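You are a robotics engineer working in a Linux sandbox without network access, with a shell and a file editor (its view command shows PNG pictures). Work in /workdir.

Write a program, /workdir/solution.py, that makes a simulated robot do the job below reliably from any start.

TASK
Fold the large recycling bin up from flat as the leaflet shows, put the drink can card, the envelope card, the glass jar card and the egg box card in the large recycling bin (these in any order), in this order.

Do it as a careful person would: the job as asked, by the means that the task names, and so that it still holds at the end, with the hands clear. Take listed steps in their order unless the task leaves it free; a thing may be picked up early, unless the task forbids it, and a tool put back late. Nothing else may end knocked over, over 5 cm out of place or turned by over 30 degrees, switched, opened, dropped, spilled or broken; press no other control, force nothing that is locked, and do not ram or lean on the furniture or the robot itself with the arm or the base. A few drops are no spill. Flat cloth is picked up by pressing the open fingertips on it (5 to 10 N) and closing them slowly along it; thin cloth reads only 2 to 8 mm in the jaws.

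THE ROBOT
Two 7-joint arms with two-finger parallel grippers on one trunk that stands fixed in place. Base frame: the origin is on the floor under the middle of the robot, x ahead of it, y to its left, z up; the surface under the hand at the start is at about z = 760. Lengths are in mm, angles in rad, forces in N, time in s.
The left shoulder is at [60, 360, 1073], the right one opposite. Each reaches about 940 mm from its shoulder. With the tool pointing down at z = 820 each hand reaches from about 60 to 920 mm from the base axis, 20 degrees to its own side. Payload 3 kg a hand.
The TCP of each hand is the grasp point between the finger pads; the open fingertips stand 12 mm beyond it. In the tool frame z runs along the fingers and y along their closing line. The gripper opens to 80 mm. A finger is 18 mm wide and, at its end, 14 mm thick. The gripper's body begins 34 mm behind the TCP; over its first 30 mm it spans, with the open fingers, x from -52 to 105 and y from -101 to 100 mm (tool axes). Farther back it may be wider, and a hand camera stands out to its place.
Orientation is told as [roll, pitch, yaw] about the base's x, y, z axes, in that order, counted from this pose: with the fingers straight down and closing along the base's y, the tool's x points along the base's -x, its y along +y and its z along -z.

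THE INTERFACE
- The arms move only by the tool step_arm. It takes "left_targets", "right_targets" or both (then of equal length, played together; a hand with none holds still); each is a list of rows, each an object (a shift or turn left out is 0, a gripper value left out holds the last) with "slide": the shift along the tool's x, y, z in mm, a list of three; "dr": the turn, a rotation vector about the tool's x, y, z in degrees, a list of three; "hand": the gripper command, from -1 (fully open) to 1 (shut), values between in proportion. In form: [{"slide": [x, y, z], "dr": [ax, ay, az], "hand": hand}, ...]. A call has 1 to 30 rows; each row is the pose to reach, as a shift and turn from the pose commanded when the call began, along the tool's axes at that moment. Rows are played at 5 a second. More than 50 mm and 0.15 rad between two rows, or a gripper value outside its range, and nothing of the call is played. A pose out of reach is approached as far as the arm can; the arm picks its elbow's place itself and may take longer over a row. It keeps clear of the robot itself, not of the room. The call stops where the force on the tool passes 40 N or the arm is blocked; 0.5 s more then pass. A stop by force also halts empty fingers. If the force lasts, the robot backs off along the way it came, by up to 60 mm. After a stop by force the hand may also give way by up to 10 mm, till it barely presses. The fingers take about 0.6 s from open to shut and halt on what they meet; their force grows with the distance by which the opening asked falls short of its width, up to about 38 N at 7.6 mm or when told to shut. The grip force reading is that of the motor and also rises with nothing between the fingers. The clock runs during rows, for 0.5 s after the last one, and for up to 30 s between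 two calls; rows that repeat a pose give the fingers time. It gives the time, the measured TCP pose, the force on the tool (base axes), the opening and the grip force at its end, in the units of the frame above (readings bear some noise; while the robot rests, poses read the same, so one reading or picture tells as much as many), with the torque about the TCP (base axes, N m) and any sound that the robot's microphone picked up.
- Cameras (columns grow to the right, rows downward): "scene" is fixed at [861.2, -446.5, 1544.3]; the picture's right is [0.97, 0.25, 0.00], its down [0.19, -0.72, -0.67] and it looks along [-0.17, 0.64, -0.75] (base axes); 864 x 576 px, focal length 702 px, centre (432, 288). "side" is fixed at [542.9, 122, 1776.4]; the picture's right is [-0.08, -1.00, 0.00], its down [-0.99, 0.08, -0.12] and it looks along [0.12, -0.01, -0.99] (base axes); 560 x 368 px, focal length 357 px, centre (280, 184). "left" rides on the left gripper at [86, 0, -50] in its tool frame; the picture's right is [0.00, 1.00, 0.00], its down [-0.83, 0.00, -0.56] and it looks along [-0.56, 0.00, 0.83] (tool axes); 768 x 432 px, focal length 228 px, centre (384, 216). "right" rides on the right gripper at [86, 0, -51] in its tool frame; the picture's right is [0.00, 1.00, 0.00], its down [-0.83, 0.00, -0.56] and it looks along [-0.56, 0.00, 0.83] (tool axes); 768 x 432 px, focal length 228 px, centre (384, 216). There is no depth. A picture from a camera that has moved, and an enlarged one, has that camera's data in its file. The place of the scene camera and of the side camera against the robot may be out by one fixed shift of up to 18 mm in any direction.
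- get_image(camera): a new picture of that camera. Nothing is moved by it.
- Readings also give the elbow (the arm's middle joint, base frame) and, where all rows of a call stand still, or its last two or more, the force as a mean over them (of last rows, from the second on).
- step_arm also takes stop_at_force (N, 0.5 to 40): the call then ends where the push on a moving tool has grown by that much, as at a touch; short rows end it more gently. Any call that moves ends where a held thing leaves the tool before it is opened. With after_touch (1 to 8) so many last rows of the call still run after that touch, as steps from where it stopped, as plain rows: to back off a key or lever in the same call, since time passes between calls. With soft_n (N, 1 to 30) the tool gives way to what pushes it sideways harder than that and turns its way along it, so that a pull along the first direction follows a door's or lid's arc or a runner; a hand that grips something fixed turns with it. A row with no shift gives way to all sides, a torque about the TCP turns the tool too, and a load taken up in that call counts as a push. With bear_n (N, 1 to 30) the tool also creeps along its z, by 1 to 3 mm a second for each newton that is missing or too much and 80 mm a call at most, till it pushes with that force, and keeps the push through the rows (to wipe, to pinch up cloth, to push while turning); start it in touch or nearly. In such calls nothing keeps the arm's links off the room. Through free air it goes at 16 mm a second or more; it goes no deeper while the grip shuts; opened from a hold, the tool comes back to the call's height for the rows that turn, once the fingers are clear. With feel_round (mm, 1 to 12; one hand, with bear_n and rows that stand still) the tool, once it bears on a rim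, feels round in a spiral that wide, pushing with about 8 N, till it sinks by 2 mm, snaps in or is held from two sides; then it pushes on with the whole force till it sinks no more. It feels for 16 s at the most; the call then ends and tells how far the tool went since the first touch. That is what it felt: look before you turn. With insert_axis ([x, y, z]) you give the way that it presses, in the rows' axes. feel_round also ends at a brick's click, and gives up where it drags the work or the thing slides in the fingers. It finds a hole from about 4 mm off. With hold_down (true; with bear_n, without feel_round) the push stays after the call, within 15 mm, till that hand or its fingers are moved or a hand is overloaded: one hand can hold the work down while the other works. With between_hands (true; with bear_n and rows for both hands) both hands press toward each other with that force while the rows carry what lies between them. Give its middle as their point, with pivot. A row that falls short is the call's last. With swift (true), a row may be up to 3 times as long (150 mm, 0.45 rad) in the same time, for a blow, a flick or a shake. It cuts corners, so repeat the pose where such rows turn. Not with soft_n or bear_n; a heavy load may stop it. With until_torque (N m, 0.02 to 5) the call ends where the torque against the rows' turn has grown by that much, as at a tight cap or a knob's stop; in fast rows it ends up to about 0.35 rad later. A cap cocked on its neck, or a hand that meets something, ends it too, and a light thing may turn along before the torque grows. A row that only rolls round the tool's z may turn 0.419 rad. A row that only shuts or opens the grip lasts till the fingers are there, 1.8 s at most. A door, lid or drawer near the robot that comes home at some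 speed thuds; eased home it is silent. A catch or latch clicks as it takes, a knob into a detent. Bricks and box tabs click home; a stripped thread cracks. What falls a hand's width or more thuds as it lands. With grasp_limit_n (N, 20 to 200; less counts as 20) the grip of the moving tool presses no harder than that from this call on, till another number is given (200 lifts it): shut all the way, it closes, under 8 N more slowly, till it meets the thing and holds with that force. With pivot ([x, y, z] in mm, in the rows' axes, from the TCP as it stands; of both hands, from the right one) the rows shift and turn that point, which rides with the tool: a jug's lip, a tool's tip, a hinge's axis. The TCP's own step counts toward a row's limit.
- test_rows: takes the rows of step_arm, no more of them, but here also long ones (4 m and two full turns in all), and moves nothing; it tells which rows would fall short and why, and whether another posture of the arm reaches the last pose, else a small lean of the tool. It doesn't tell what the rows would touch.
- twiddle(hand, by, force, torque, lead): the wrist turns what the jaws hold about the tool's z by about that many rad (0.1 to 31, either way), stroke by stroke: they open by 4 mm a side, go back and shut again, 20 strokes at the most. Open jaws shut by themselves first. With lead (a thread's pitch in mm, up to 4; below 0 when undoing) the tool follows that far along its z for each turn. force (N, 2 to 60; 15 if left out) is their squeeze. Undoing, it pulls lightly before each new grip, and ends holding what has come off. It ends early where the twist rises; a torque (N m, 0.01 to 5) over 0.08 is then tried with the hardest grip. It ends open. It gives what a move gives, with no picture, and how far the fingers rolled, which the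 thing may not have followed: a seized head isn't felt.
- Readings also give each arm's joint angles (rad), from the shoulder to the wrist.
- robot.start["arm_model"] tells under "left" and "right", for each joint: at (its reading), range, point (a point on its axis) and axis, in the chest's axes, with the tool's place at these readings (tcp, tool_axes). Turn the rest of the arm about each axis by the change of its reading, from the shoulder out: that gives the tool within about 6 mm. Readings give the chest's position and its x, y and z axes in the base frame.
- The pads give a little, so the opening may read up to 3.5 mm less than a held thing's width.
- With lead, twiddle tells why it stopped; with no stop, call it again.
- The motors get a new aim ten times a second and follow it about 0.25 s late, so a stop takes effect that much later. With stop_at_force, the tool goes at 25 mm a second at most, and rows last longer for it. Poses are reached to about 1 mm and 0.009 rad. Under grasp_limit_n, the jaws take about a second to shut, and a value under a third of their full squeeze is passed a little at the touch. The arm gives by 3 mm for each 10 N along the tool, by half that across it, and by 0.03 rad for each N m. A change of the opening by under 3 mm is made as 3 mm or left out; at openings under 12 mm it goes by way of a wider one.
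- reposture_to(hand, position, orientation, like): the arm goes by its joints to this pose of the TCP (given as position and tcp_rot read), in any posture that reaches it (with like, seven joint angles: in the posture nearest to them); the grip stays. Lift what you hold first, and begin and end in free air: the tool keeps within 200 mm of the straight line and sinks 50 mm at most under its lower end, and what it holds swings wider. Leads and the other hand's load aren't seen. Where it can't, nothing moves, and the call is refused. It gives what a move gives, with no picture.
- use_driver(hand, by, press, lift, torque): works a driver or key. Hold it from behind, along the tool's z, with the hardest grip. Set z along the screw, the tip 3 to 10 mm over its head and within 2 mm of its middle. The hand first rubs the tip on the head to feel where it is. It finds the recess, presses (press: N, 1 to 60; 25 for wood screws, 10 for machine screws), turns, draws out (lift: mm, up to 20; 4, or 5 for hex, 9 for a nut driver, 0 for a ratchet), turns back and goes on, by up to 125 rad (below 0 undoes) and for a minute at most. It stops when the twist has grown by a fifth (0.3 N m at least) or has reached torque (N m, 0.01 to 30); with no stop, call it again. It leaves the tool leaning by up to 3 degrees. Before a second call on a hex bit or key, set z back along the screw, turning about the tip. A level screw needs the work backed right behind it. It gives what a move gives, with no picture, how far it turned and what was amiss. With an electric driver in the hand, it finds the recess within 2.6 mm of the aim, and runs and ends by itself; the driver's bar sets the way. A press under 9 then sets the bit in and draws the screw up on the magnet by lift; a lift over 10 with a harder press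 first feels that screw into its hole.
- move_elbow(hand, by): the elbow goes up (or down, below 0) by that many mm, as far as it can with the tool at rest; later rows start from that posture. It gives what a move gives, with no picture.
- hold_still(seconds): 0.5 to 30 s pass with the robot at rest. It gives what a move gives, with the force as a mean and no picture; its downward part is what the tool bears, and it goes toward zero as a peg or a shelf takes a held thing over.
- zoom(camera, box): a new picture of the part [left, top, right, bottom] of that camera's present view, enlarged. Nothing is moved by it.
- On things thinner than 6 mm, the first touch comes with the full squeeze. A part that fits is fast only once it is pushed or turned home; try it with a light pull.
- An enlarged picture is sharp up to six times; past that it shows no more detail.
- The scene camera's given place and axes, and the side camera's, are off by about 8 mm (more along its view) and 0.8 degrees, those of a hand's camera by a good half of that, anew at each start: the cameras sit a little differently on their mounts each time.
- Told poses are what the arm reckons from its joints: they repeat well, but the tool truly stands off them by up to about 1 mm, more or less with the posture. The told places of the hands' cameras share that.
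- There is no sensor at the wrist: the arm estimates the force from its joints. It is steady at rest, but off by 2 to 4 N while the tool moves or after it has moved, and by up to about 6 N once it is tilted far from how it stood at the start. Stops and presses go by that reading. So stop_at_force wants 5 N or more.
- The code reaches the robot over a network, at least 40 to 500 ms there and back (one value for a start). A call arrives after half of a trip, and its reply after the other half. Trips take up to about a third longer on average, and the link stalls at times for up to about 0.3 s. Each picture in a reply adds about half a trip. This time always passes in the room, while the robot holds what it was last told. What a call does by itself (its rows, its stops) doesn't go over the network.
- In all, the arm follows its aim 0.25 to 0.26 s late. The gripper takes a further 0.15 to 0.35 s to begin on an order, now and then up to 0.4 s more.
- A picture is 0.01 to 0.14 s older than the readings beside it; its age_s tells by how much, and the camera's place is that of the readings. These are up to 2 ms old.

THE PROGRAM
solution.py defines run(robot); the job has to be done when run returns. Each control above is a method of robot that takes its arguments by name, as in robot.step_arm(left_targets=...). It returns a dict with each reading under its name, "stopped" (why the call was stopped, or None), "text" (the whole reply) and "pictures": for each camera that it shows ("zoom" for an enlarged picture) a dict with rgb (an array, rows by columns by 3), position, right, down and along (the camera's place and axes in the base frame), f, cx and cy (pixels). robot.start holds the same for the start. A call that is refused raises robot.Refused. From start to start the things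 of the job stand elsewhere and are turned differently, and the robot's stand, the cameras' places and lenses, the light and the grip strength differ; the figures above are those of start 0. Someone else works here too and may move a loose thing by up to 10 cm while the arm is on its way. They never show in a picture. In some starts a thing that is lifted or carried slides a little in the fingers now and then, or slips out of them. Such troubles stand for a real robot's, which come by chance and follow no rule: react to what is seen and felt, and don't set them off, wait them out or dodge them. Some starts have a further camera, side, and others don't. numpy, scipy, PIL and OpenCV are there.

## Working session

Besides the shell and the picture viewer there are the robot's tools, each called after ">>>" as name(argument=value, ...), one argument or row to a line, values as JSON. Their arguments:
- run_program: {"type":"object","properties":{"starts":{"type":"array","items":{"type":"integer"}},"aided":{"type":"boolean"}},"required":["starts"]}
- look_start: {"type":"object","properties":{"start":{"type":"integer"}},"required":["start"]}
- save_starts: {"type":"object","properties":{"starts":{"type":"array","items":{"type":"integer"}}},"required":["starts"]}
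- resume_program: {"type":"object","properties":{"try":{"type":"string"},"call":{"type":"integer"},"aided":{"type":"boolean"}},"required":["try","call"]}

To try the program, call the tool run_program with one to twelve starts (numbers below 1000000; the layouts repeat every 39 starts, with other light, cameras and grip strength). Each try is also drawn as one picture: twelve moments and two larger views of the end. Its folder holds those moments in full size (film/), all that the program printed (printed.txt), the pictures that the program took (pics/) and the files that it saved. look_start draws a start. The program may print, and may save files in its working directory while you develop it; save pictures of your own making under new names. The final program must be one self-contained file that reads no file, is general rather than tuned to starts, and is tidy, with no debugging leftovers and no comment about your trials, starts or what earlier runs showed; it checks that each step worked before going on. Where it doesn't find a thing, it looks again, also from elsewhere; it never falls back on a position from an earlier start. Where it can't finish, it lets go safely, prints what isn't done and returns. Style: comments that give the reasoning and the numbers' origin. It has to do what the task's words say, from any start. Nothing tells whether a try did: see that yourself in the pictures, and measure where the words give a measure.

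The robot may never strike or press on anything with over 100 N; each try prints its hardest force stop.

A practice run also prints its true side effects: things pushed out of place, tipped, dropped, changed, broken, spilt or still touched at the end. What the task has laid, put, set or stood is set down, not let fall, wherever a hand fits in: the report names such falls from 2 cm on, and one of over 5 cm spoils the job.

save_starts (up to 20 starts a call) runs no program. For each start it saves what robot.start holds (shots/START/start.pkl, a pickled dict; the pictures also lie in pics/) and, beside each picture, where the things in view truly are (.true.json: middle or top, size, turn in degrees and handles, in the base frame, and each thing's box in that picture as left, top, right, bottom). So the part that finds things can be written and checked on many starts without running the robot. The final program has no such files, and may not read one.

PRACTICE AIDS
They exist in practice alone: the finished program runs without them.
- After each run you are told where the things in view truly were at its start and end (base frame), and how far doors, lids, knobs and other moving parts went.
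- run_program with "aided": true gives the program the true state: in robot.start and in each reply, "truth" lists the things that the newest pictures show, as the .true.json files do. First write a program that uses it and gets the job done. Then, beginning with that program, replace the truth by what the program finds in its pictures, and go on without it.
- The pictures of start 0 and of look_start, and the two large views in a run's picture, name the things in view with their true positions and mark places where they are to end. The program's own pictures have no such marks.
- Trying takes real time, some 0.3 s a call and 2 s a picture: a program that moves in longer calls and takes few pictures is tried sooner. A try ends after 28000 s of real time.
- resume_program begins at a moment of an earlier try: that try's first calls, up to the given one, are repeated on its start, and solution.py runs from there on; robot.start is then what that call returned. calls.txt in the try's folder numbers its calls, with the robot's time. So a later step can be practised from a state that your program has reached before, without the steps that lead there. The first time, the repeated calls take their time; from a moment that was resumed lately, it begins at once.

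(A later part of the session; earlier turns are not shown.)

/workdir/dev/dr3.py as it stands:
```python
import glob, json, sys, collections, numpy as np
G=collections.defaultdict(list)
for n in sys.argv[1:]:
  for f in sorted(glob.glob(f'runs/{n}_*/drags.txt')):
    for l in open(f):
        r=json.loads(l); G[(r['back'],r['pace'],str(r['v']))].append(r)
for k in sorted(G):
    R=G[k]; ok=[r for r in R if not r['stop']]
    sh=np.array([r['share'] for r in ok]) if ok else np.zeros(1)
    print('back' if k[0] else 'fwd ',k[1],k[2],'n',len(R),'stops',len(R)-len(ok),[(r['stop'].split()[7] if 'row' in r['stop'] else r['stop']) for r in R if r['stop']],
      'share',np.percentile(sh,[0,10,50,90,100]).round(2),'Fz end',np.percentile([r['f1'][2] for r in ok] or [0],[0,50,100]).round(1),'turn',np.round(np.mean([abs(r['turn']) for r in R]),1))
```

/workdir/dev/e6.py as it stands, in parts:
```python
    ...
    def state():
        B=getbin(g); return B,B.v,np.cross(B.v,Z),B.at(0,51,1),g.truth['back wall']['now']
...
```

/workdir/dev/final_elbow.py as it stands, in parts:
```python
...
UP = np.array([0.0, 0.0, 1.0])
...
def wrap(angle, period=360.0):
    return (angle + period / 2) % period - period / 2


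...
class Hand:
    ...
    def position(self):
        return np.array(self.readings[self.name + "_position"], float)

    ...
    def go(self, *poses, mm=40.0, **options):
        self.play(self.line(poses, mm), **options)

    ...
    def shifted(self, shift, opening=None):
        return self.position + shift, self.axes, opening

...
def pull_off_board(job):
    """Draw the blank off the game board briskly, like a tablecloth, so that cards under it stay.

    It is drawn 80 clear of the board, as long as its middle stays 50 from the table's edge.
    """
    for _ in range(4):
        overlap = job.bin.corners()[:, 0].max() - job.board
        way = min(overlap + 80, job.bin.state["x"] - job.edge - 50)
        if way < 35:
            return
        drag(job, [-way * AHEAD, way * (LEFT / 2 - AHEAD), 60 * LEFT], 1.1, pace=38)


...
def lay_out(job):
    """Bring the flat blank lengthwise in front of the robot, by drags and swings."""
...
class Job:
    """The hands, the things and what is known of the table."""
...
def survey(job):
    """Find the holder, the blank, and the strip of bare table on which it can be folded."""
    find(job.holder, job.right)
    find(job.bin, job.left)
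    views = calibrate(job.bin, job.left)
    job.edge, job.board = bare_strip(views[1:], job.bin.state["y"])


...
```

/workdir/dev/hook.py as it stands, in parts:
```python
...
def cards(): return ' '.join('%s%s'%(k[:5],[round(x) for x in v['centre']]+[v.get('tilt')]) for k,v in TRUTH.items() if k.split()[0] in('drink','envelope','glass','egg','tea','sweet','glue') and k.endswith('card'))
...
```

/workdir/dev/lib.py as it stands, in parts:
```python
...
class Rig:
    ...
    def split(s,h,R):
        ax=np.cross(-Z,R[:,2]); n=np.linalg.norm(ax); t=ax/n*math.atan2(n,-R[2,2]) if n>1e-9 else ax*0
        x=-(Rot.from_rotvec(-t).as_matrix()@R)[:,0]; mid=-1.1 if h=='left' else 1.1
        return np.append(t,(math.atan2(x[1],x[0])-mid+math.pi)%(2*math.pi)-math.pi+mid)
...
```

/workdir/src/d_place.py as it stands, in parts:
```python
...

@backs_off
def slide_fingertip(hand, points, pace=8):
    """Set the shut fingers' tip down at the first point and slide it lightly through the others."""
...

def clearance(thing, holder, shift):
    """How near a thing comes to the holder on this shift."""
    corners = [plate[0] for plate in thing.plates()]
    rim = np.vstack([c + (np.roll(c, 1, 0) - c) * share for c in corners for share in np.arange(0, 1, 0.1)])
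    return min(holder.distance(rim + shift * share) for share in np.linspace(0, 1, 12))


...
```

>>> run_program(
  starts=[500175,500213,500110,500211,500203,500209],
  aided=true,
)

```text
start 500175: the program ran to its end; ended at 924 s after 481 calls; force stops 5, the hardest at 40 N; side effects: none; picture: runs/108_start500175/film.png
truly, at the start (base frame, mm): large recycling bin middle [644.0, 284.0, 761.0], turned 23.0 degrees; drink can card middle [608.0, -171.0, 786.0], turned 82.0 degrees; large recycling bin top [642.0, 288.0, 762.0], turned 23.0 degrees; envelope card middle [621.0, -80.0, 786.0], turned 82.0 degrees; glass jar card middle [555.0, -140.0, 786.0], turned 82.0 degrees; egg box card middle [568.0, -49.0, 786.0], turned 82.0 degrees; glue tube card middle [562.0, -95.0, 786.0], turned 82.0 degrees; large recycling bin back wall middle [613.0, 357.0, 761.0], turned to 0.0 degrees (shut 90.0, open 0.0); large recycling bin left back ear middle [525.0, 318.0, 761.0], turned to 0.0 degrees (shut 90.0, open 0.0); tea bag card middle [614.0, -126.0, 786.0], turned 82.0 degrees; card holder middle [590.0, -99.0, 769.0], turned 82.0 degrees; large recycling bin left outer wall middle [548.0, 243.0, 761.0], turned to 0.0 degrees (shut 90.0, open 0.0); large recycling bin right back ear middle [702.0, 393.0, 761.0], turned to -0.0 degrees (shut 90.0, open 0.0); large recycling bin left wall top middle [519.0, 231.0, 761.0], turned to 0.0 degrees (shut 90.0, open 0.0); large recycling bin left inner wall middle [491.0, 220.0, 761.0], turned to 0.0 degrees (shut 90.0, open 0.0); sweet wrapper card middle [627.0, -34.0, 786.0], turned 82.0 degrees
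truly, at the end (base frame, mm): large recycling bin middle [535.0, 241.0, 761.0], turned 94.0 degrees; drink can card middle [608.0, -171.0, 786.0], turned 82.0 degrees; large recycling bin top [531.0, 241.0, 762.0], turned 94.0 degrees; envelope card middle [621.0, -80.0, 786.0], turned 82.0 degrees; glass jar card middle [555.0, -140.0, 786.0], turned 82.0 degrees; egg box card middle [568.0, -49.0, 786.0], turned 82.0 degrees; large recycling bin front wall middle [614.0, 247.0, 761.0], turned to 0.0 degrees (shut 90.0, open 0.0); large recycling bin back wall middle [456.0, 235.0, 761.0], turned to 0.4 degrees (shut 90.0, open 0.0); large recycling bin left outer wall middle [543.0, 137.0, 761.0], turned to -0.0 degrees (shut 90.0, open 0.0); large recycling bin left front ear middle [620.0, 152.0, 761.0], turned to 0.3 degrees (shut 90.0, open 0.0); large recycling bin right outer wall middle [527.0, 346.0, 761.0], turned to 0.0 degrees (shut 90.0, open 0.0); large recycling bin right front ear middle [605.0, 343.0, 761.0], turned to 0.4 degrees (shut 90.0, open 0.0); large recycling bin left wall top middle [545.0, 106.0, 761.0], turned to 0.0 degrees (shut 90.0, open 0.0); large recycling bin left back ear middle [465.0, 140.0, 761.0], turned to 0.4 degrees (shut 90.0, open 0.0); large recycling bin right wall top middle [525.0, 376.0, 761.0], turned to 0.0 degrees (shut 90.0, open 0.0); large recycling bin right back ear middle [450.0, 331.0, 761.0], turned to 0.3 degrees (shut 90.0, open 0.0)
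truly, parts that move: large recycling bin back wall turns from 90 (shut) to 0 (open) degrees: 0 at the start, 0 to 0.7 on the way, 0.4 at the end; large recycling bin left back ear turns from 90 (shut) to 0 (open) degrees: 0 at the start, 0 to 0.7 on the way, 0.4 at the end; large recycling bin left outer wall turns from 90 (shut) to 0 (open) degrees: 0 at the start, -0.2 to 0.3 on the way, -0 at the end; large recycling bin right back ear turns from 90 (shut) to 0 (open) degrees: -0 at the start, -0 to 0.8 on the way, 0.3 at the end; large recycling bin left wall top turns from 90 (shut) to 0 (open) degrees: 0 at the start, -0.1 to 0.1 on the way, 0 at the end; large recycling bin left inner wall turns from 90 (shut) to 0 (open) degrees: 0 at the start, -0.1 to 0 on the way, 0 at the end; large recycling bin right outer wall turns from 90 (shut) to 0 (open) degrees: 0 at the start, 0 to 0.8 on the way, 0 at the end; large recycling bin front wall turns from 90 (shut) to 0 (open) degrees: 0 at the start, 0 to 0.6 on the way, 0 at the end

start 500213: the program ran to its end; ended at 840 s after 469 calls; force stops 5, the hardest at 40 N; side effects: none; picture: runs/108_start500213/film.png
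truly, at the start (base frame, mm): large recycling bin middle [584.0, 306.0, 762.0], turned -175.0 degrees; drink can card middle [568.0, -230.0, 786.0], turned 55.0 degrees; large recycling bin top [584.0, 302.0, 763.0], turned -175.0 degrees; envelope card middle [621.0, -155.0, 786.0], turned 55.0 degrees; glass jar card middle [536.0, -179.0, 786.0], turned 55.0 degrees; egg box card middle [589.0, -104.0, 786.0], turned 55.0 degrees; tea bag card middle [595.0, -193.0, 786.0], turned 55.0 degrees; glue tube card middle [563.0, -141.0, 786.0], turned 55.0 degrees; card holder middle [585.0, -158.0, 769.0], turned 55.0 degrees; large recycling bin back wall middle [590.0, 227.0, 762.0], turned to -0.0 degrees (shut 90.0, open 0.0); large recycling bin left back ear middle [686.0, 236.0, 763.0], turned to -0.0 degrees (shut 90.0, open 0.0); sweet wrapper card middle [648.0, -118.0, 786.0], turned 55.0 degrees; large recycling bin left outer wall middle [688.0, 315.0, 763.0], turned to 0.9 degrees (shut 90.0, open 0.0); large recycling bin right back ear middle [495.0, 221.0, 761.0], turned to 0.2 degrees (shut 90.0, open 0.0); large recycling bin left wall top middle [719.0, 317.0, 764.0], turned to 0.0 degrees (shut 90.0, open 0.0); banana peel card middle [745.0, 275.0, 762.0], turned -59.0 degrees
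truly, at the end (base frame, mm): large recycling bin middle [577.0, 237.0, 761.0], turned -97.0 degrees; drink can card middle [568.0, -230.0, 786.0], turned 55.0 degrees; large recycling bin top [581.0, 236.0, 762.0], turned -97.0 degrees; envelope card middle [621.0, -155.0, 786.0], turned 55.0 degrees; glass jar card middle [536.0, -179.0, 786.0], turned 55.0 degrees; egg box card middle [589.0, -104.0, 786.0], turned 55.0 degrees; large recycling bin front wall middle [498.0, 247.0, 761.0], turned to 0.2 degrees (shut 90.0, open 0.0); large recycling bin right front ear middle [489.0, 152.0, 761.0], turned to 0.3 degrees (shut 90.0, open 0.0); large recycling bin left front ear middle [512.0, 341.0, 761.0], turned to 0.4 degrees (shut 90.0, open 0.0); large recycling bin right outer wall middle [565.0, 133.0, 761.0], turned to 0.0 degrees (shut 90.0, open 0.0); large recycling bin left outer wall middle [590.0, 341.0, 761.0], turned to 0.0 degrees (shut 90.0, open 0.0); large recycling bin right wall top middle [561.0, 103.0, 761.0], turned to 0.0 degrees (shut 90.0, open 0.0); large recycling bin back wall middle [656.0, 227.0, 761.0], turned to 0.2 degrees (shut 90.0, open 0.0); large recycling bin left wall top middle [594.0, 371.0, 761.0], turned to 0.0 degrees (shut 90.0, open 0.0); large recycling bin right back ear middle [643.0, 133.0, 761.0], turned to 0.3 degrees (shut 90.0, open 0.0); large recycling bin right inner wall middle [557.0, 73.0, 761.0], turned to 0.0 degrees (shut 90.0, open 0.0)
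truly, parts that move: large recycling bin back wall turns from 90 (shut) to 0 (open) degrees: -0 at the start, -0 to 0.8 on the way, 0.2 at the end; large recycling bin left back ear turns from 90 (shut) to 0 (open) degrees: -0 at the start, -0 to 0.7 on the way, 0.4 at the end; large recycling bin left outer wall turns from 90 (shut) to 0 (open) degrees: 0.9 at the start, 0 to 2.6 on the way, 0 at the end; large recycling bin right back ear turns from 90 (shut) to 0 (open) degrees: 0.2 at the start, 0.2 to 0.6 on the way, 0.3 at the end; large recycling bin left wall top turns from 90 (shut) to 0 (open) degrees: 0 at the start, -0.1 to 0.2 on the way, 0 at the end; large recycling bin right outer wall turns from 90 (shut) to 0 (open) degrees: 0.4 at the start, -0.5 to 0.4 on the way, 0 at the end; large recycling bin left inner wall turns from 90 (shut) to 0 (open) degrees: -0 at the start, -0 to 0.3 on the way, -0 at the end; large recycling bin right wall top turns from 90 (shut) to 0 (open) degrees: 0.2 at the start, -0.1 to 0.2 on the way, 0 at the end

start 500110: the program ran to its end; ended at 895 s after 495 calls; force stops 2, the hardest at 40 N; side effects: none; picture: runs/108_start500110/film.png
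truly, at the start (base frame, mm): large recycling bin middle [636.0, 174.0, 761.0], turned 148.0 degrees; drink can card middle [628.0, -218.0, 786.0], turned 117.0 degrees; large recycling bin top [634.0, 170.0, 762.0], turned 148.0 degrees; envelope card middle [587.0, -136.0, 786.0], turned 117.0 degrees; glass jar card middle [568.0, -223.0, 786.0], turned 117.0 degrees; egg box card middle [526.0, -141.0, 786.0], turned 117.0 degrees; large recycling bin right outer wall middle [547.0, 229.0, 761.0], turned to 0.6 degrees (shut 90.0, open 0.0); large recycling bin right wall top middle [521.0, 246.0, 761.0], turned to -0.1 degrees (shut 90.0, open 0.0); tea bag card middle [607.0, -177.0, 786.0], turned 117.0 degrees; large recycling bin right inner wall middle [496.0, 262.0, 761.0], turned to -0.1 degrees (shut 90.0, open 0.0); large recycling bin right back ear middle [513.0, 159.0, 761.0], turned to 0.4 degrees (shut 90.0, open 0.0); glue tube card middle [547.0, -182.0, 786.0], turned 117.0 degrees; large recycling bin right front ear middle [596.0, 291.0, 761.0], turned to 0.2 degrees (shut 90.0, open 0.0); large recycling bin back wall middle [593.0, 106.0, 761.0], turned to -0.0 degrees (shut 90.0, open 0.0); large recycling bin front wall middle [678.0, 241.0, 761.0], turned to -0.0 degrees (shut 90.0, open 0.0); card holder middle [572.0, -169.0, 769.0], turned 117.0 degrees
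truly, at the end (base frame, mm): large recycling bin middle [528.0, 241.0, 761.0], turned 92.0 degrees; drink can card middle [628.0, -218.0, 786.0], turned 117.0 degrees; large recycling bin top [524.0, 241.0, 762.0], turned 92.0 degrees; envelope card middle [587.0, -136.0, 786.0], turned 117.0 degrees; glass jar card middle [568.0, -223.0, 786.0], turned 117.0 degrees; egg box card middle [526.0, -141.0, 786.0], turned 117.0 degrees; large recycling bin front wall middle [608.0, 244.0, 761.0], turned to 0.3 degrees (shut 90.0, open 0.0); large recycling bin back wall middle [449.0, 238.0, 761.0], turned to 0.1 degrees (shut 90.0, open 0.0); large recycling bin left outer wall middle [532.0, 137.0, 761.0], turned to 0.0 degrees (shut 90.0, open 0.0); large recycling bin right outer wall middle [524.0, 346.0, 761.0], turned to 0.1 degrees (shut 90.0, open 0.0); large recycling bin left front ear middle [610.0, 149.0, 761.0], turned to 0.4 degrees (shut 90.0, open 0.0); large recycling bin right front ear middle [602.0, 340.0, 761.0], turned to 0.6 degrees (shut 90.0, open 0.0); large recycling bin left back ear middle [454.0, 143.0, 761.0], turned to 0.4 degrees (shut 90.0, open 0.0); large recycling bin left wall top middle [534.0, 106.0, 761.0], turned to 0.0 degrees (shut 90.0, open 0.0); large recycling bin right back ear middle [447.0, 334.0, 761.0], turned to 0.5 degrees (shut 90.0, open 0.0); large recycling bin right wall top middle [523.0, 376.0, 761.0], turned to -0.0 degrees (shut 90.0, open 0.0)
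truly, parts that move: large recycling bin right outer wall turns from 90 (shut) to 0 (open) degrees: 0.6 at the start, 0 to 0.6 on the way, 0.1 at the end; large recycling bin right wall top turns from 90 (shut) to 0 (open) degrees: -0.1 at the start, -0.1 to 0.1 on the way, -0 at the end; large recycling bin right inner wall turns from 90 (shut) to 0 (open) degrees: -0.1 at the start, -0.1 to 0.1 on the way, 0.1 at the end; large recycling bin right back ear turns from 90 (shut) to 0 (open) degrees: 0.4 at the start, 0.2 to 0.6 on the way, 0.5 at the end; large recycling bin right front ear turns from 90 (shut) to 0 (open) degrees: 0.2 at the start, 0.2 to 1.5 on the way, 0.6 at the end; large recycling bin back wall turns from 90 (shut) to 0 (open) degrees: -0 at the start, -0 to 0.5 on the way, 0.1 at the end; large recycling bin front wall turns from 90 (shut) to 0 (open) degrees: -0 at the start, -0 to 0.5 on the way, 0.3 at the end; large recycling bin left back ear turns from 90 (shut) to 0 (open) degrees: -0 at the start, -0 to 0.6 on the way, 0.4 at the end

start 500211: the program ran to its end; ended at 758 s after 436 calls; force stops 3, the hardest at 40 N; side effects: none; picture: runs/108_start500211/film.png
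truly, at the start (base frame, mm): large recycling bin middle [594.0, 258.0, 761.0], turned -92.0 degrees; drink can card middle [570.0, -227.0, 786.0], turned 99.0 degrees; large recycling bin top [598.0, 258.0, 762.0], turned -92.0 degrees; envelope card middle [556.0, -136.0, 786.0], turned 99.0 degrees; glass jar card middle [511.0, -212.0, 786.0], turned 99.0 degrees; egg box card middle [497.0, -122.0, 786.0], turned 99.0 degrees; glue tube card middle [504.0, -167.0, 786.0], turned 99.0 degrees; tea bag card middle [563.0, -181.0, 786.0], turned 99.0 degrees; large recycling bin front wall middle [514.0, 261.0, 761.0], turned to -0.0 degrees (shut 90.0, open 0.0); large recycling bin right front ear middle [513.0, 165.0, 761.0], turned to -0.0 degrees (shut 90.0, open 0.0); card holder middle [532.0, -163.0, 769.0], turned 99.0 degrees; sweet wrapper card middle [549.0, -90.0, 786.0], turned 99.0 degrees; large recycling bin right outer wall middle [590.0, 154.0, 761.0], turned to 0.0 degrees (shut 90.0, open 0.0); large recycling bin right wall top middle [589.0, 123.0, 761.0], turned to -0.0 degrees (shut 90.0, open 0.0); large recycling bin left front ear middle [519.0, 356.0, 761.0], turned to -0.0 degrees (shut 90.0, open 0.0); large recycling bin right inner wall middle [588.0, 93.0, 761.0], turned to -0.0 degrees (shut 90.0, open 0.0)
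truly, at the end (base frame, mm): large recycling bin middle [628.0, 239.0, 761.0], turned -85.0 degrees; drink can card middle [570.0, -227.0, 786.0], turned 99.0 degrees; large recycling bin top [632.0, 239.0, 762.0], turned -85.0 degrees; envelope card middle [556.0, -136.0, 786.0], turned 99.0 degrees; glass jar card middle [511.0, -212.0, 786.0], turned 99.0 degrees; egg box card middle [497.0, -122.0, 786.0], turned 99.0 degrees; large recycling bin front wall middle [548.0, 232.0, 761.0], turned to 0.4 degrees (shut 90.0, open 0.0); large recycling bin left front ear middle [542.0, 328.0, 761.0], turned to 0.7 degrees (shut 90.0, open 0.0); large recycling bin right front ear middle [558.0, 137.0, 761.0], turned to 0.4 degrees (shut 90.0, open 0.0); large recycling bin left outer wall middle [619.0, 343.0, 761.0], turned to 0.0 degrees (shut 90.0, open 0.0); large recycling bin right outer wall middle [636.0, 135.0, 761.0], turned to 0.0 degrees (shut 90.0, open 0.0); large recycling bin left wall top middle [616.0, 374.0, 761.0], turned to 0.0 degrees (shut 90.0, open 0.0); large recycling bin back wall middle [707.0, 246.0, 761.0], turned to 0.2 degrees (shut 90.0, open 0.0); large recycling bin right wall top middle [639.0, 104.0, 761.0], turned to 0.0 degrees (shut 90.0, open 0.0); large recycling bin left back ear middle [697.0, 341.0, 761.0], turned to 0.5 degrees (shut 90.0, open 0.0); large recycling bin left inner wall middle [614.0, 404.0, 761.0], turned to -0.0 degrees (shut 90.0, open 0.0)
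truly, parts that move: large recycling bin front wall turns from 90 (shut) to 0 (open) degrees: -0 at the start, -0 to 0.9 on the way, 0.4 at the end; large recycling bin right front ear turns from 90 (shut) to 0 (open) degrees: -0 at the start, -0 to 0.6 on the way, 0.4 at the end; large recycling bin right outer wall turns from 90 (shut) to 0 (open) degrees: 0 at the start, 0 to 0.2 on the way, 0 at the end; large recycling bin right wall top turns from 90 (shut) to 0 (open) degrees: -0 at the start, -0.1 to -0 on the way, 0 at the end; large recycling bin left front ear turns from 90 (shut) to 0 (open) degrees: -0 at the start, -0 to 0.7 on the way, 0.7 at the end; large recycling bin right inner wall turns from 90 (shut) to 0 (open) degrees: -0 at the start, -0 to -0 on the way, 0 at the end; large recycling bin left outer wall turns from 90 (shut) to 0 (open) degrees: 0 at the start, 0 to 0.3 on the way, 0 at the end; large recycling bin left wall top turns from 90 (shut) to 0 (open) degrees: -0 at the start, -0.1 to -0 on the way, 0 at the end

start 500203: the program ran to its end; ended at 785 s after 480 calls; force stops 2, the hardest at 40 N; side effects: none; picture: runs/108_start500203/film.png
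truly, at the start (base frame, mm): large recycling bin middle [625.0, 224.0, 761.0], turned 68.0 degrees; drink can card middle [588.0, -17.0, 786.0], turned -82.0 degrees; large recycling bin top [621.0, 226.0, 762.0], turned 68.0 degrees; envelope card middle [601.0, -108.0, 786.0], turned -82.0 degrees; glass jar card middle [647.0, -32.0, 786.0], turned -82.0 degrees; egg box card middle [659.0, -123.0, 786.0], turned -82.0 degrees; sweet wrapper card middle [607.0, -153.0, 786.0], turned -82.0 degrees; large recycling bin back wall middle [551.0, 254.0, 761.0], turned to -0.0 degrees (shut 90.0, open 0.0); large recycling bin left back ear middle [517.0, 164.0, 761.0], turned to 0.0 degrees (shut 90.0, open 0.0); tea bag card middle [595.0, -62.0, 786.0], turned -82.0 degrees; glue tube card middle [653.0, -77.0, 786.0], turned -82.0 degrees; card holder middle [625.0, -81.0, 769.0], turned -82.0 degrees; large recycling bin right back ear middle [588.0, 342.0, 761.0], turned to -0.0 degrees (shut 90.0, open 0.0); large recycling bin left outer wall middle [586.0, 127.0, 761.0], turned to 0.0 degrees (shut 90.0, open 0.0); large recycling bin left wall top middle [575.0, 99.0, 761.0], turned to -0.0 degrees (shut 90.0, open 0.0); large recycling bin right outer wall middle [664.0, 321.0, 761.0], turned to 0.0 degrees (shut 90.0, open 0.0)
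truly, at the end (base frame, mm): large recycling bin middle [668.0, 239.0, 761.0], turned 83.0 degrees; drink can card middle [588.0, -17.0, 786.0], turned -82.0 degrees; large recycling bin top [664.0, 240.0, 762.0], turned 83.0 degrees; envelope card middle [601.0, -108.0, 786.0], turned -82.0 degrees; glass jar card middle [647.0, -32.0, 786.0], turned -82.0 degrees; egg box card middle [659.0, -123.0, 786.0], turned -82.0 degrees; large recycling bin back wall middle [589.0, 249.0, 761.0], turned to 0.2 degrees (shut 90.0, open 0.0); large recycling bin left back ear middle [579.0, 154.0, 761.0], turned to 0.4 degrees (shut 90.0, open 0.0); large recycling bin left outer wall middle [655.0, 135.0, 761.0], turned to 0.0 degrees (shut 90.0, open 0.0); large recycling bin right back ear middle [602.0, 344.0, 761.0], turned to 0.3 degrees (shut 90.0, open 0.0); large recycling bin right outer wall middle [680.0, 343.0, 761.0], turned to 0.1 degrees (shut 90.0, open 0.0); large recycling bin front wall middle [747.0, 229.0, 761.0], turned to 0.2 degrees (shut 90.0, open 0.0); large recycling bin left wall top middle [651.0, 105.0, 761.0], turned to 0.0 degrees (shut 90.0, open 0.0); large recycling bin left front ear middle [733.0, 135.0, 761.0], turned to 0.3 degrees (shut 90.0, open 0.0); large recycling bin right wall top middle [684.0, 373.0, 761.0], turned to 0.0 degrees (shut 90.0, open 0.0); large recycling bin right front ear middle [757.0, 325.0, 761.0], turned to 0.3 degrees (shut 90.0, open 0.0)
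truly, parts that move: large recycling bin back wall turns from 90 (shut) to 0 (open) degrees: -0 at the start, -0 to 0.7 on the way, 0.2 at the end; large recycling bin left back ear turns from 90 (shut) to 0 (open) degrees: 0 at the start, 0 to 0.6 on the way, 0.4 at the end; large recycling bin right back ear turns from 90 (shut) to 0 (open) degrees: -0 at the start, -0 to 0.6 on the way, 0.3 at the end; large recycling bin left outer wall turns from 90 (shut) to 0 (open) degrees: 0 at the start, 0 to 0.2 on the way, 0 at the end; large recycling bin left wall top turns from 90 (shut) to 0 (open) degrees: -0 at the start, -0.1 to -0 on the way, 0 at the end; large recycling bin right outer wall turns from 90 (shut) to 0 (open) degrees: 0 at the start, 0 to 0.4 on the way, 0.1 at the end; large recycling bin left inner wall turns from 90 (shut) to 0 (open) degrees: -0 at the start, -0 to -0 on the way, 0 at the end; large recycling bin right wall top turns from 90 (shut) to 0 (open) degrees: -0 at the start, -0.1 to 0.1 on the way, 0 at the end

start 500209: the program ran to its end; ended at 739 s after 462 calls; force stops 1, the hardest at 40 N; side effects: none; picture: runs/108_start500209/film.png
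truly, at the start (base frame, mm): large recycling bin middle [632.0, 364.0, 761.0], turned -73.0 degrees; drink can card middle [517.0, -155.0, 786.0], turned 22.0 degrees; large recycling bin top [636.0, 366.0, 762.0], turned -73.0 degrees; envelope card middle [602.0, -120.0, 786.0], turned 22.0 degrees; glass jar card middle [517.0, -94.0, 786.0], turned 22.0 degrees; egg box card middle [603.0, -59.0, 786.0], turned 22.0 degrees; tea bag card middle [560.0, -137.0, 786.0], turned 22.0 degrees; glue tube card middle [560.0, -77.0, 786.0], turned 22.0 degrees; card holder middle [571.0, -103.0, 769.0], turned 22.0 degrees; large recycling bin front wall middle [556.0, 341.0, 761.0], turned to -0.0 degrees (shut 90.0, open 0.0); large recycling bin left front ear middle [529.0, 433.0, 761.0], turned to 0.0 degrees (shut 90.0, open 0.0); sweet wrapper card middle [645.0, -102.0, 786.0], turned 22.0 degrees; large recycling bin left outer wall middle [601.0, 464.0, 761.0], turned to -0.0 degrees (shut 90.0, open 0.0); large recycling bin left wall top middle [592.0, 494.0, 761.0], turned to 0.0 degrees (shut 90.0, open 0.0); large recycling bin right front ear middle [585.0, 250.0, 761.0], turned to -0.0 degrees (shut 90.0, open 0.0); large recycling bin left inner wall middle [584.0, 523.0, 761.0], turned to 0.0 degrees (shut 90.0, open 0.0)
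truly, at the end (base frame, mm): large recycling bin middle [520.0, 241.0, 761.0], turned -95.0 degrees; drink can card middle [517.0, -155.0, 786.0], turned 22.0 degrees; large recycling bin top [524.0, 241.0, 762.0], turned -95.0 degrees; envelope card middle [602.0, -120.0, 786.0], turned 22.0 degrees; glass jar card middle [517.0, -94.0, 786.0], turned 22.0 degrees; egg box card middle [603.0, -59.0, 786.0], turned 22.0 degrees; large recycling bin back wall middle [599.0, 234.0, 761.0], turned to 0.1 degrees (shut 90.0, open 0.0); large recycling bin right back ear middle [589.0, 139.0, 761.0], turned to 0.4 degrees (shut 90.0, open 0.0); large recycling bin front wall middle [440.0, 248.0, 761.0], turned to 0.2 degrees (shut 90.0, open 0.0); large recycling bin right outer wall middle [511.0, 137.0, 761.0], turned to 0.1 degrees (shut 90.0, open 0.0); large recycling bin left back ear middle [605.0, 330.0, 761.0], turned to 0.4 degrees (shut 90.0, open 0.0); large recycling bin left outer wall middle [529.0, 345.0, 761.0], turned to 0.0 degrees (shut 90.0, open 0.0); large recycling bin right wall top middle [508.0, 106.0, 761.0], turned to 0.0 degrees (shut 90.0, open 0.0); large recycling bin left wall top middle [531.0, 376.0, 761.0], turned to 0.0 degrees (shut 90.0, open 0.0); large recycling bin right front ear middle [434.0, 152.0, 761.0], turned to 0.4 degrees (shut 90.0, open 0.0); large recycling bin left front ear middle [450.0, 343.0, 761.0], turned to 0.4 degrees (shut 90.0, open 0.0)
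truly, parts that move: large recycling bin front wall turns from 90 (shut) to 0 (open) degrees: -0 at the start, -0 to 0.5 on the way, 0.2 at the end; large recycling bin left front ear turns from 90 (shut) to 0 (open) degrees: 0 at the start, 0 to 0.5 on the way, 0.4 at the end; large recycling bin left outer wall turns from 90 (shut) to 0 (open) degrees: -0 at the start, -0 to 0.2 on the way, 0 at the end; large recycling bin left wall top turns from 90 (shut) to 0 (open) degrees: 0 at the start, -0.1 to 0 on the way, 0 at the end; large recycling bin right front ear turns from 90 (shut) to 0 (open) degrees: -0 at the start, -0 to 0.5 on the way, 0.4 at the end; large recycling bin left inner wall turns from 90 (shut) to 0 (open) degrees: 0 at the start, 0 to 0 on the way, 0 at the end; large recycling bin right outer wall turns from 90 (shut) to 0 (open) degrees: -0.1 at the start, -0.1 to 0.2 on the way, 0.1 at the end; large recycling bin back wall turns from 90 (shut) to 0 (open) degrees: 0 at the start, 0 to 0.4 on the way, 0.1 at the end
```

```bash
cd /workdir && cp dev/final_elbow.py solution.py; python3 dev/dr3.py 108
```

```text
fwd  8 1.5 n 211 stops 0 [] share [0.56 0.72 0.9  0.94 0.97] Fz end [0.2 6.4 9.9] turn 1.8
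back 48 0 n 55 stops 13 ['6', '6', '6', '6', '6', '6', '6', '6', '5', '6', '6', '6', '6'] share [0.37 0.53 0.73 0.82 0.89] Fz end [-0.3  4.7 12.3] turn 2.1
back 48 0.5 n 52 stops 0 [] share [0.15 0.21 0.46 0.68 0.77] Fz end [-1.3  2.3  7.1] turn 1.4
back 48 1.5 n 53 stops 3 ['5', '5', '4'] share [0.36 0.52 0.69 0.76 0.84] Fz end [-0.7  3.6 12.3] turn 1.9
back 48 R1.5 n 49 stops 2 ['6', '7'] share [0.39 0.61 0.72 0.82 0.87] Fz end [0.9 4.7 9.5] turn 1.9
```

```bash
cd /workdir && python3 - <<'EOF'
import re
p='src/d_place.py'
s=open(p).read()
i=s.index('@backs_off\ndef slide_fingertip'); j=s.index('def clearance')
print(s[i:j])
EOF
python3 - <<'EOF'
import glob, json, collections
c=collections.defaultdict(list)
for f in sorted(glob.glob('/workdir/runs/*/joints.txt')):
    L=[json.loads(l) for l in open(f)]
    st=int(f.split('start')[1].split('/')[0])
    k=[r['who'][0] for r in L]
    c[st%39].append((st,'take_by_edges' in k, 'put_strays_back' in k))
for k in sorted(c): print(k,c[k])
for f in sorted(glob.glob('/workdir/shots/*/pics/*scene*.true.json')+glob.glob('/workdir/shots/*/*scene*.true.json'))[:1]:
    print(f, open(f).read()[:600])
EOF
ls shots | wc -l
```

```text
@backs_off
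def slide_fingertip(hand, points, pace=8):
    """Set the shut fingers' tip down at the first point and slide it lightly through the others."""
    # Leaning, the hand has one known low edge. Toward the robot it also reaches further; on a near
    # stroke away from the robot it leans the other way, so the finger trails and the wrist stays bent.
    side = AHEAD if points[0][0] < points[-1][0] < 650 else -AHEAD
    axes = pointing_down(LEFT, side, 15)
    poses = [by_edge(point, axes, side) for point in points]
    start = poses[0][0]
    hand.go((start + UP * 70, axes, 0), (start + UP * 9, axes, 0))
    if hand.touch_down(14):
        level = UP * (hand.position[2] - start[2])
        path = hand.line([(position + level, axes, 0) for position, _, _ in poses[1:]], pace)
        hand.play([hand.shifted(0)] * 3 + path, bear_n=5, insert_axis=(-UP @ axes).tolist())
    hand.go(hand.shifted(UP * 60, 0))



0 [(500175, False, True)]
6 [(500142, False, True)]
11 [(500147, False, False)]
12 [(500148, False, False)]
13 [(500110, False, True), (500149, False, True)]
14 [(500111, False, True)]
16 [(500152, False, True)]
17 [(500114, False, True), (500114, False, False), (500114, False, False), (500192, False, True)]
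18 [(500115, False, False), (500193, False, False)]
19 [(500194, False, True)]
20 [(500195, False, True)]
21 [(500157, False, True)]
22 [(500197, False, True)]
23 [(500159, False, False)]
24 [(500121, False, False), (500121, False, False), (500160, False, False)]
25 [(500200, False, True)]
26 [(500201, False, True)]
27 [(500124, False, True), (500163, False, True)]
29 [(500126, True, True)]
34 [(500131, False, True), (500131, False, False), (500131, False, False), (500170, False, True)]
37 [(500095, False, False), (500095, False, False), (500173, True, True)]
38 [(500174, True, True)]
/workdir/shots/0/pics/000_scene.true.json {"time_s": 0.0, "things": [{"name": "large recycling bin", "centre": [644.0, 284.0, 761.0], "size": [151.0, 102.0, 2.0], "yaw": 23.0, "tilt": 0, "foot_top_z": [760.0, 762.0], "box": [361, 224, 469, 283]}, {"name": "drink can card", "centre": [608.0, -171.0, 786.0], "size": [30.0, 30.0, 3.0], "yaw": 82.0, "tilt": 90, "foot_top_z": [771.0, 801.0], "box": [258, 501, 279, 536]}, {"name": "large recycling bin", "top": [642.0, 288.0, 762.0], "size": [112.0, 76.0], "yaw": 23.0}, {"name": "envelope card", "centre": [621.0, -80.0, 786.0], "size": [30.0, 30.0, 3.0], "yaw": 82.0, "tilt": 90, "foot_top_z"
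39
```

```bash
cd /workdir && cp -r src dev/src_104 && python3 - <<'EOF'
p='src/d_place.py'
s=open(p).read()
old=s[s.index("        level = UP * (hand.position[2] - start[2])\n"):s.index("    hand.go(hand.shifted(UP * 60, 0))\n")]
new='''        # The arm's give turns 1.5 of depth into 5 N. Force control would lag and make the tip hop.
        level = UP * (hand.position[2] - start[2] - 1.5)
        hand.go(*[(position + level, axes, 0) for position, _, _ in poses[:1] + poses], mm=pace)
'''
s=s.replace(old,new).replace("1.1, pace=38)","1.1, pace=34)")
open(p,'w').write(s)
EOF
dev/mk.sh && cp solution.py dev/final_depth.py && diff dev/final_elbow.py dev/final_depth.py
cat > dev/e49.py <<'EOF'

# ---- dev only: swings and strays
class _T:
    def __init__(s, r): s.r = r; s.start = r.start; s.Refused = r.Refused; s.cards = {}; s.see(r.start)
    def see(s, out):
        for t in out.get('truth') or []:
            if 'card' in t['name'] and 'centre' in t and t['centre'][2] < 775 and 'holder' not in t['name']:
                L = s.cards.setdefault(t['name'], [])
                now = [round(v) for v in t['centre'][:2]] + [round(t['yaw']), t.get('tilt')]
                if not L or abs(now[0] - L[-1][0]) + abs(now[1] - L[-1][1]) > 2: L.append(now)
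    def __getattr__(s, name):
        fn = getattr(s.r, name)
        def call(**k):
            out = fn(**k); s.see(out)
            if out.get('stopped') and 'limit' in out['stopped']: print('STOP', out['clock'], out['left_position'])
            return out
        return call
_swing, _drag = swing, drag
LOG = []
def swing(job, turn):
    y = job.bin.state['yaw']; _swing(job, turn)
    LOG.append(f"s{turn:.0f}:{wrap(job.bin.state['yaw'] - y, 180):.0f}")
def drag(job, routes, gain, pace=8):
    r = _drag(job, routes, gain, pace)
    LOG.append(f"{'D' if pace > 8 else 'd'}{np.linalg.norm(routes[0]):.0f}:{r:.2f}")
    return r
def run(robot):
    robot = _T(robot)
    job = Job(robot)
    survey(job)
    lay_out(job)
    print(' '.join(LOG)); LOG.clear()
    print('board', job.board, {k: v for k, v in robot.cards.items() if len(v) > 1 or 'banana' in k})
    for k in range(5):
        swing(job, 22 * (-1) ** k)
        lay_out(job)
    print(' '.join(LOG))
EOF
cat dev/final_depth.py dev/e49.py > solution.py && python -m py_compile solution.py
```

```text
681,683c681,683
<         level = UP * (hand.position[2] - start[2])
<         path = hand.line([(position + level, axes, 0) for position, _, _ in poses[1:]], pace)
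<         hand.play([hand.shifted(0)] * 3 + path, bear_n=5, insert_axis=(-UP @ axes).tolist())
---
>         # The arm's give turns 1.5 of depth into 5 N. Force control would lag and make the tip hop.
>         level = UP * (hand.position[2] - start[2] - 1.5)
>         hand.go(*[(position + level, axes, 0) for position, _, _ in poses[:1] + poses], mm=pace)
717c717
<         drag(job, [-way * AHEAD, way * (LEFT / 2 - AHEAD), 60 * LEFT], 1.1, pace=38)
---
>         drag(job, [-way * AHEAD, way * (LEFT / 2 - AHEAD), 60 * LEFT], 1.1, pace=34)
```

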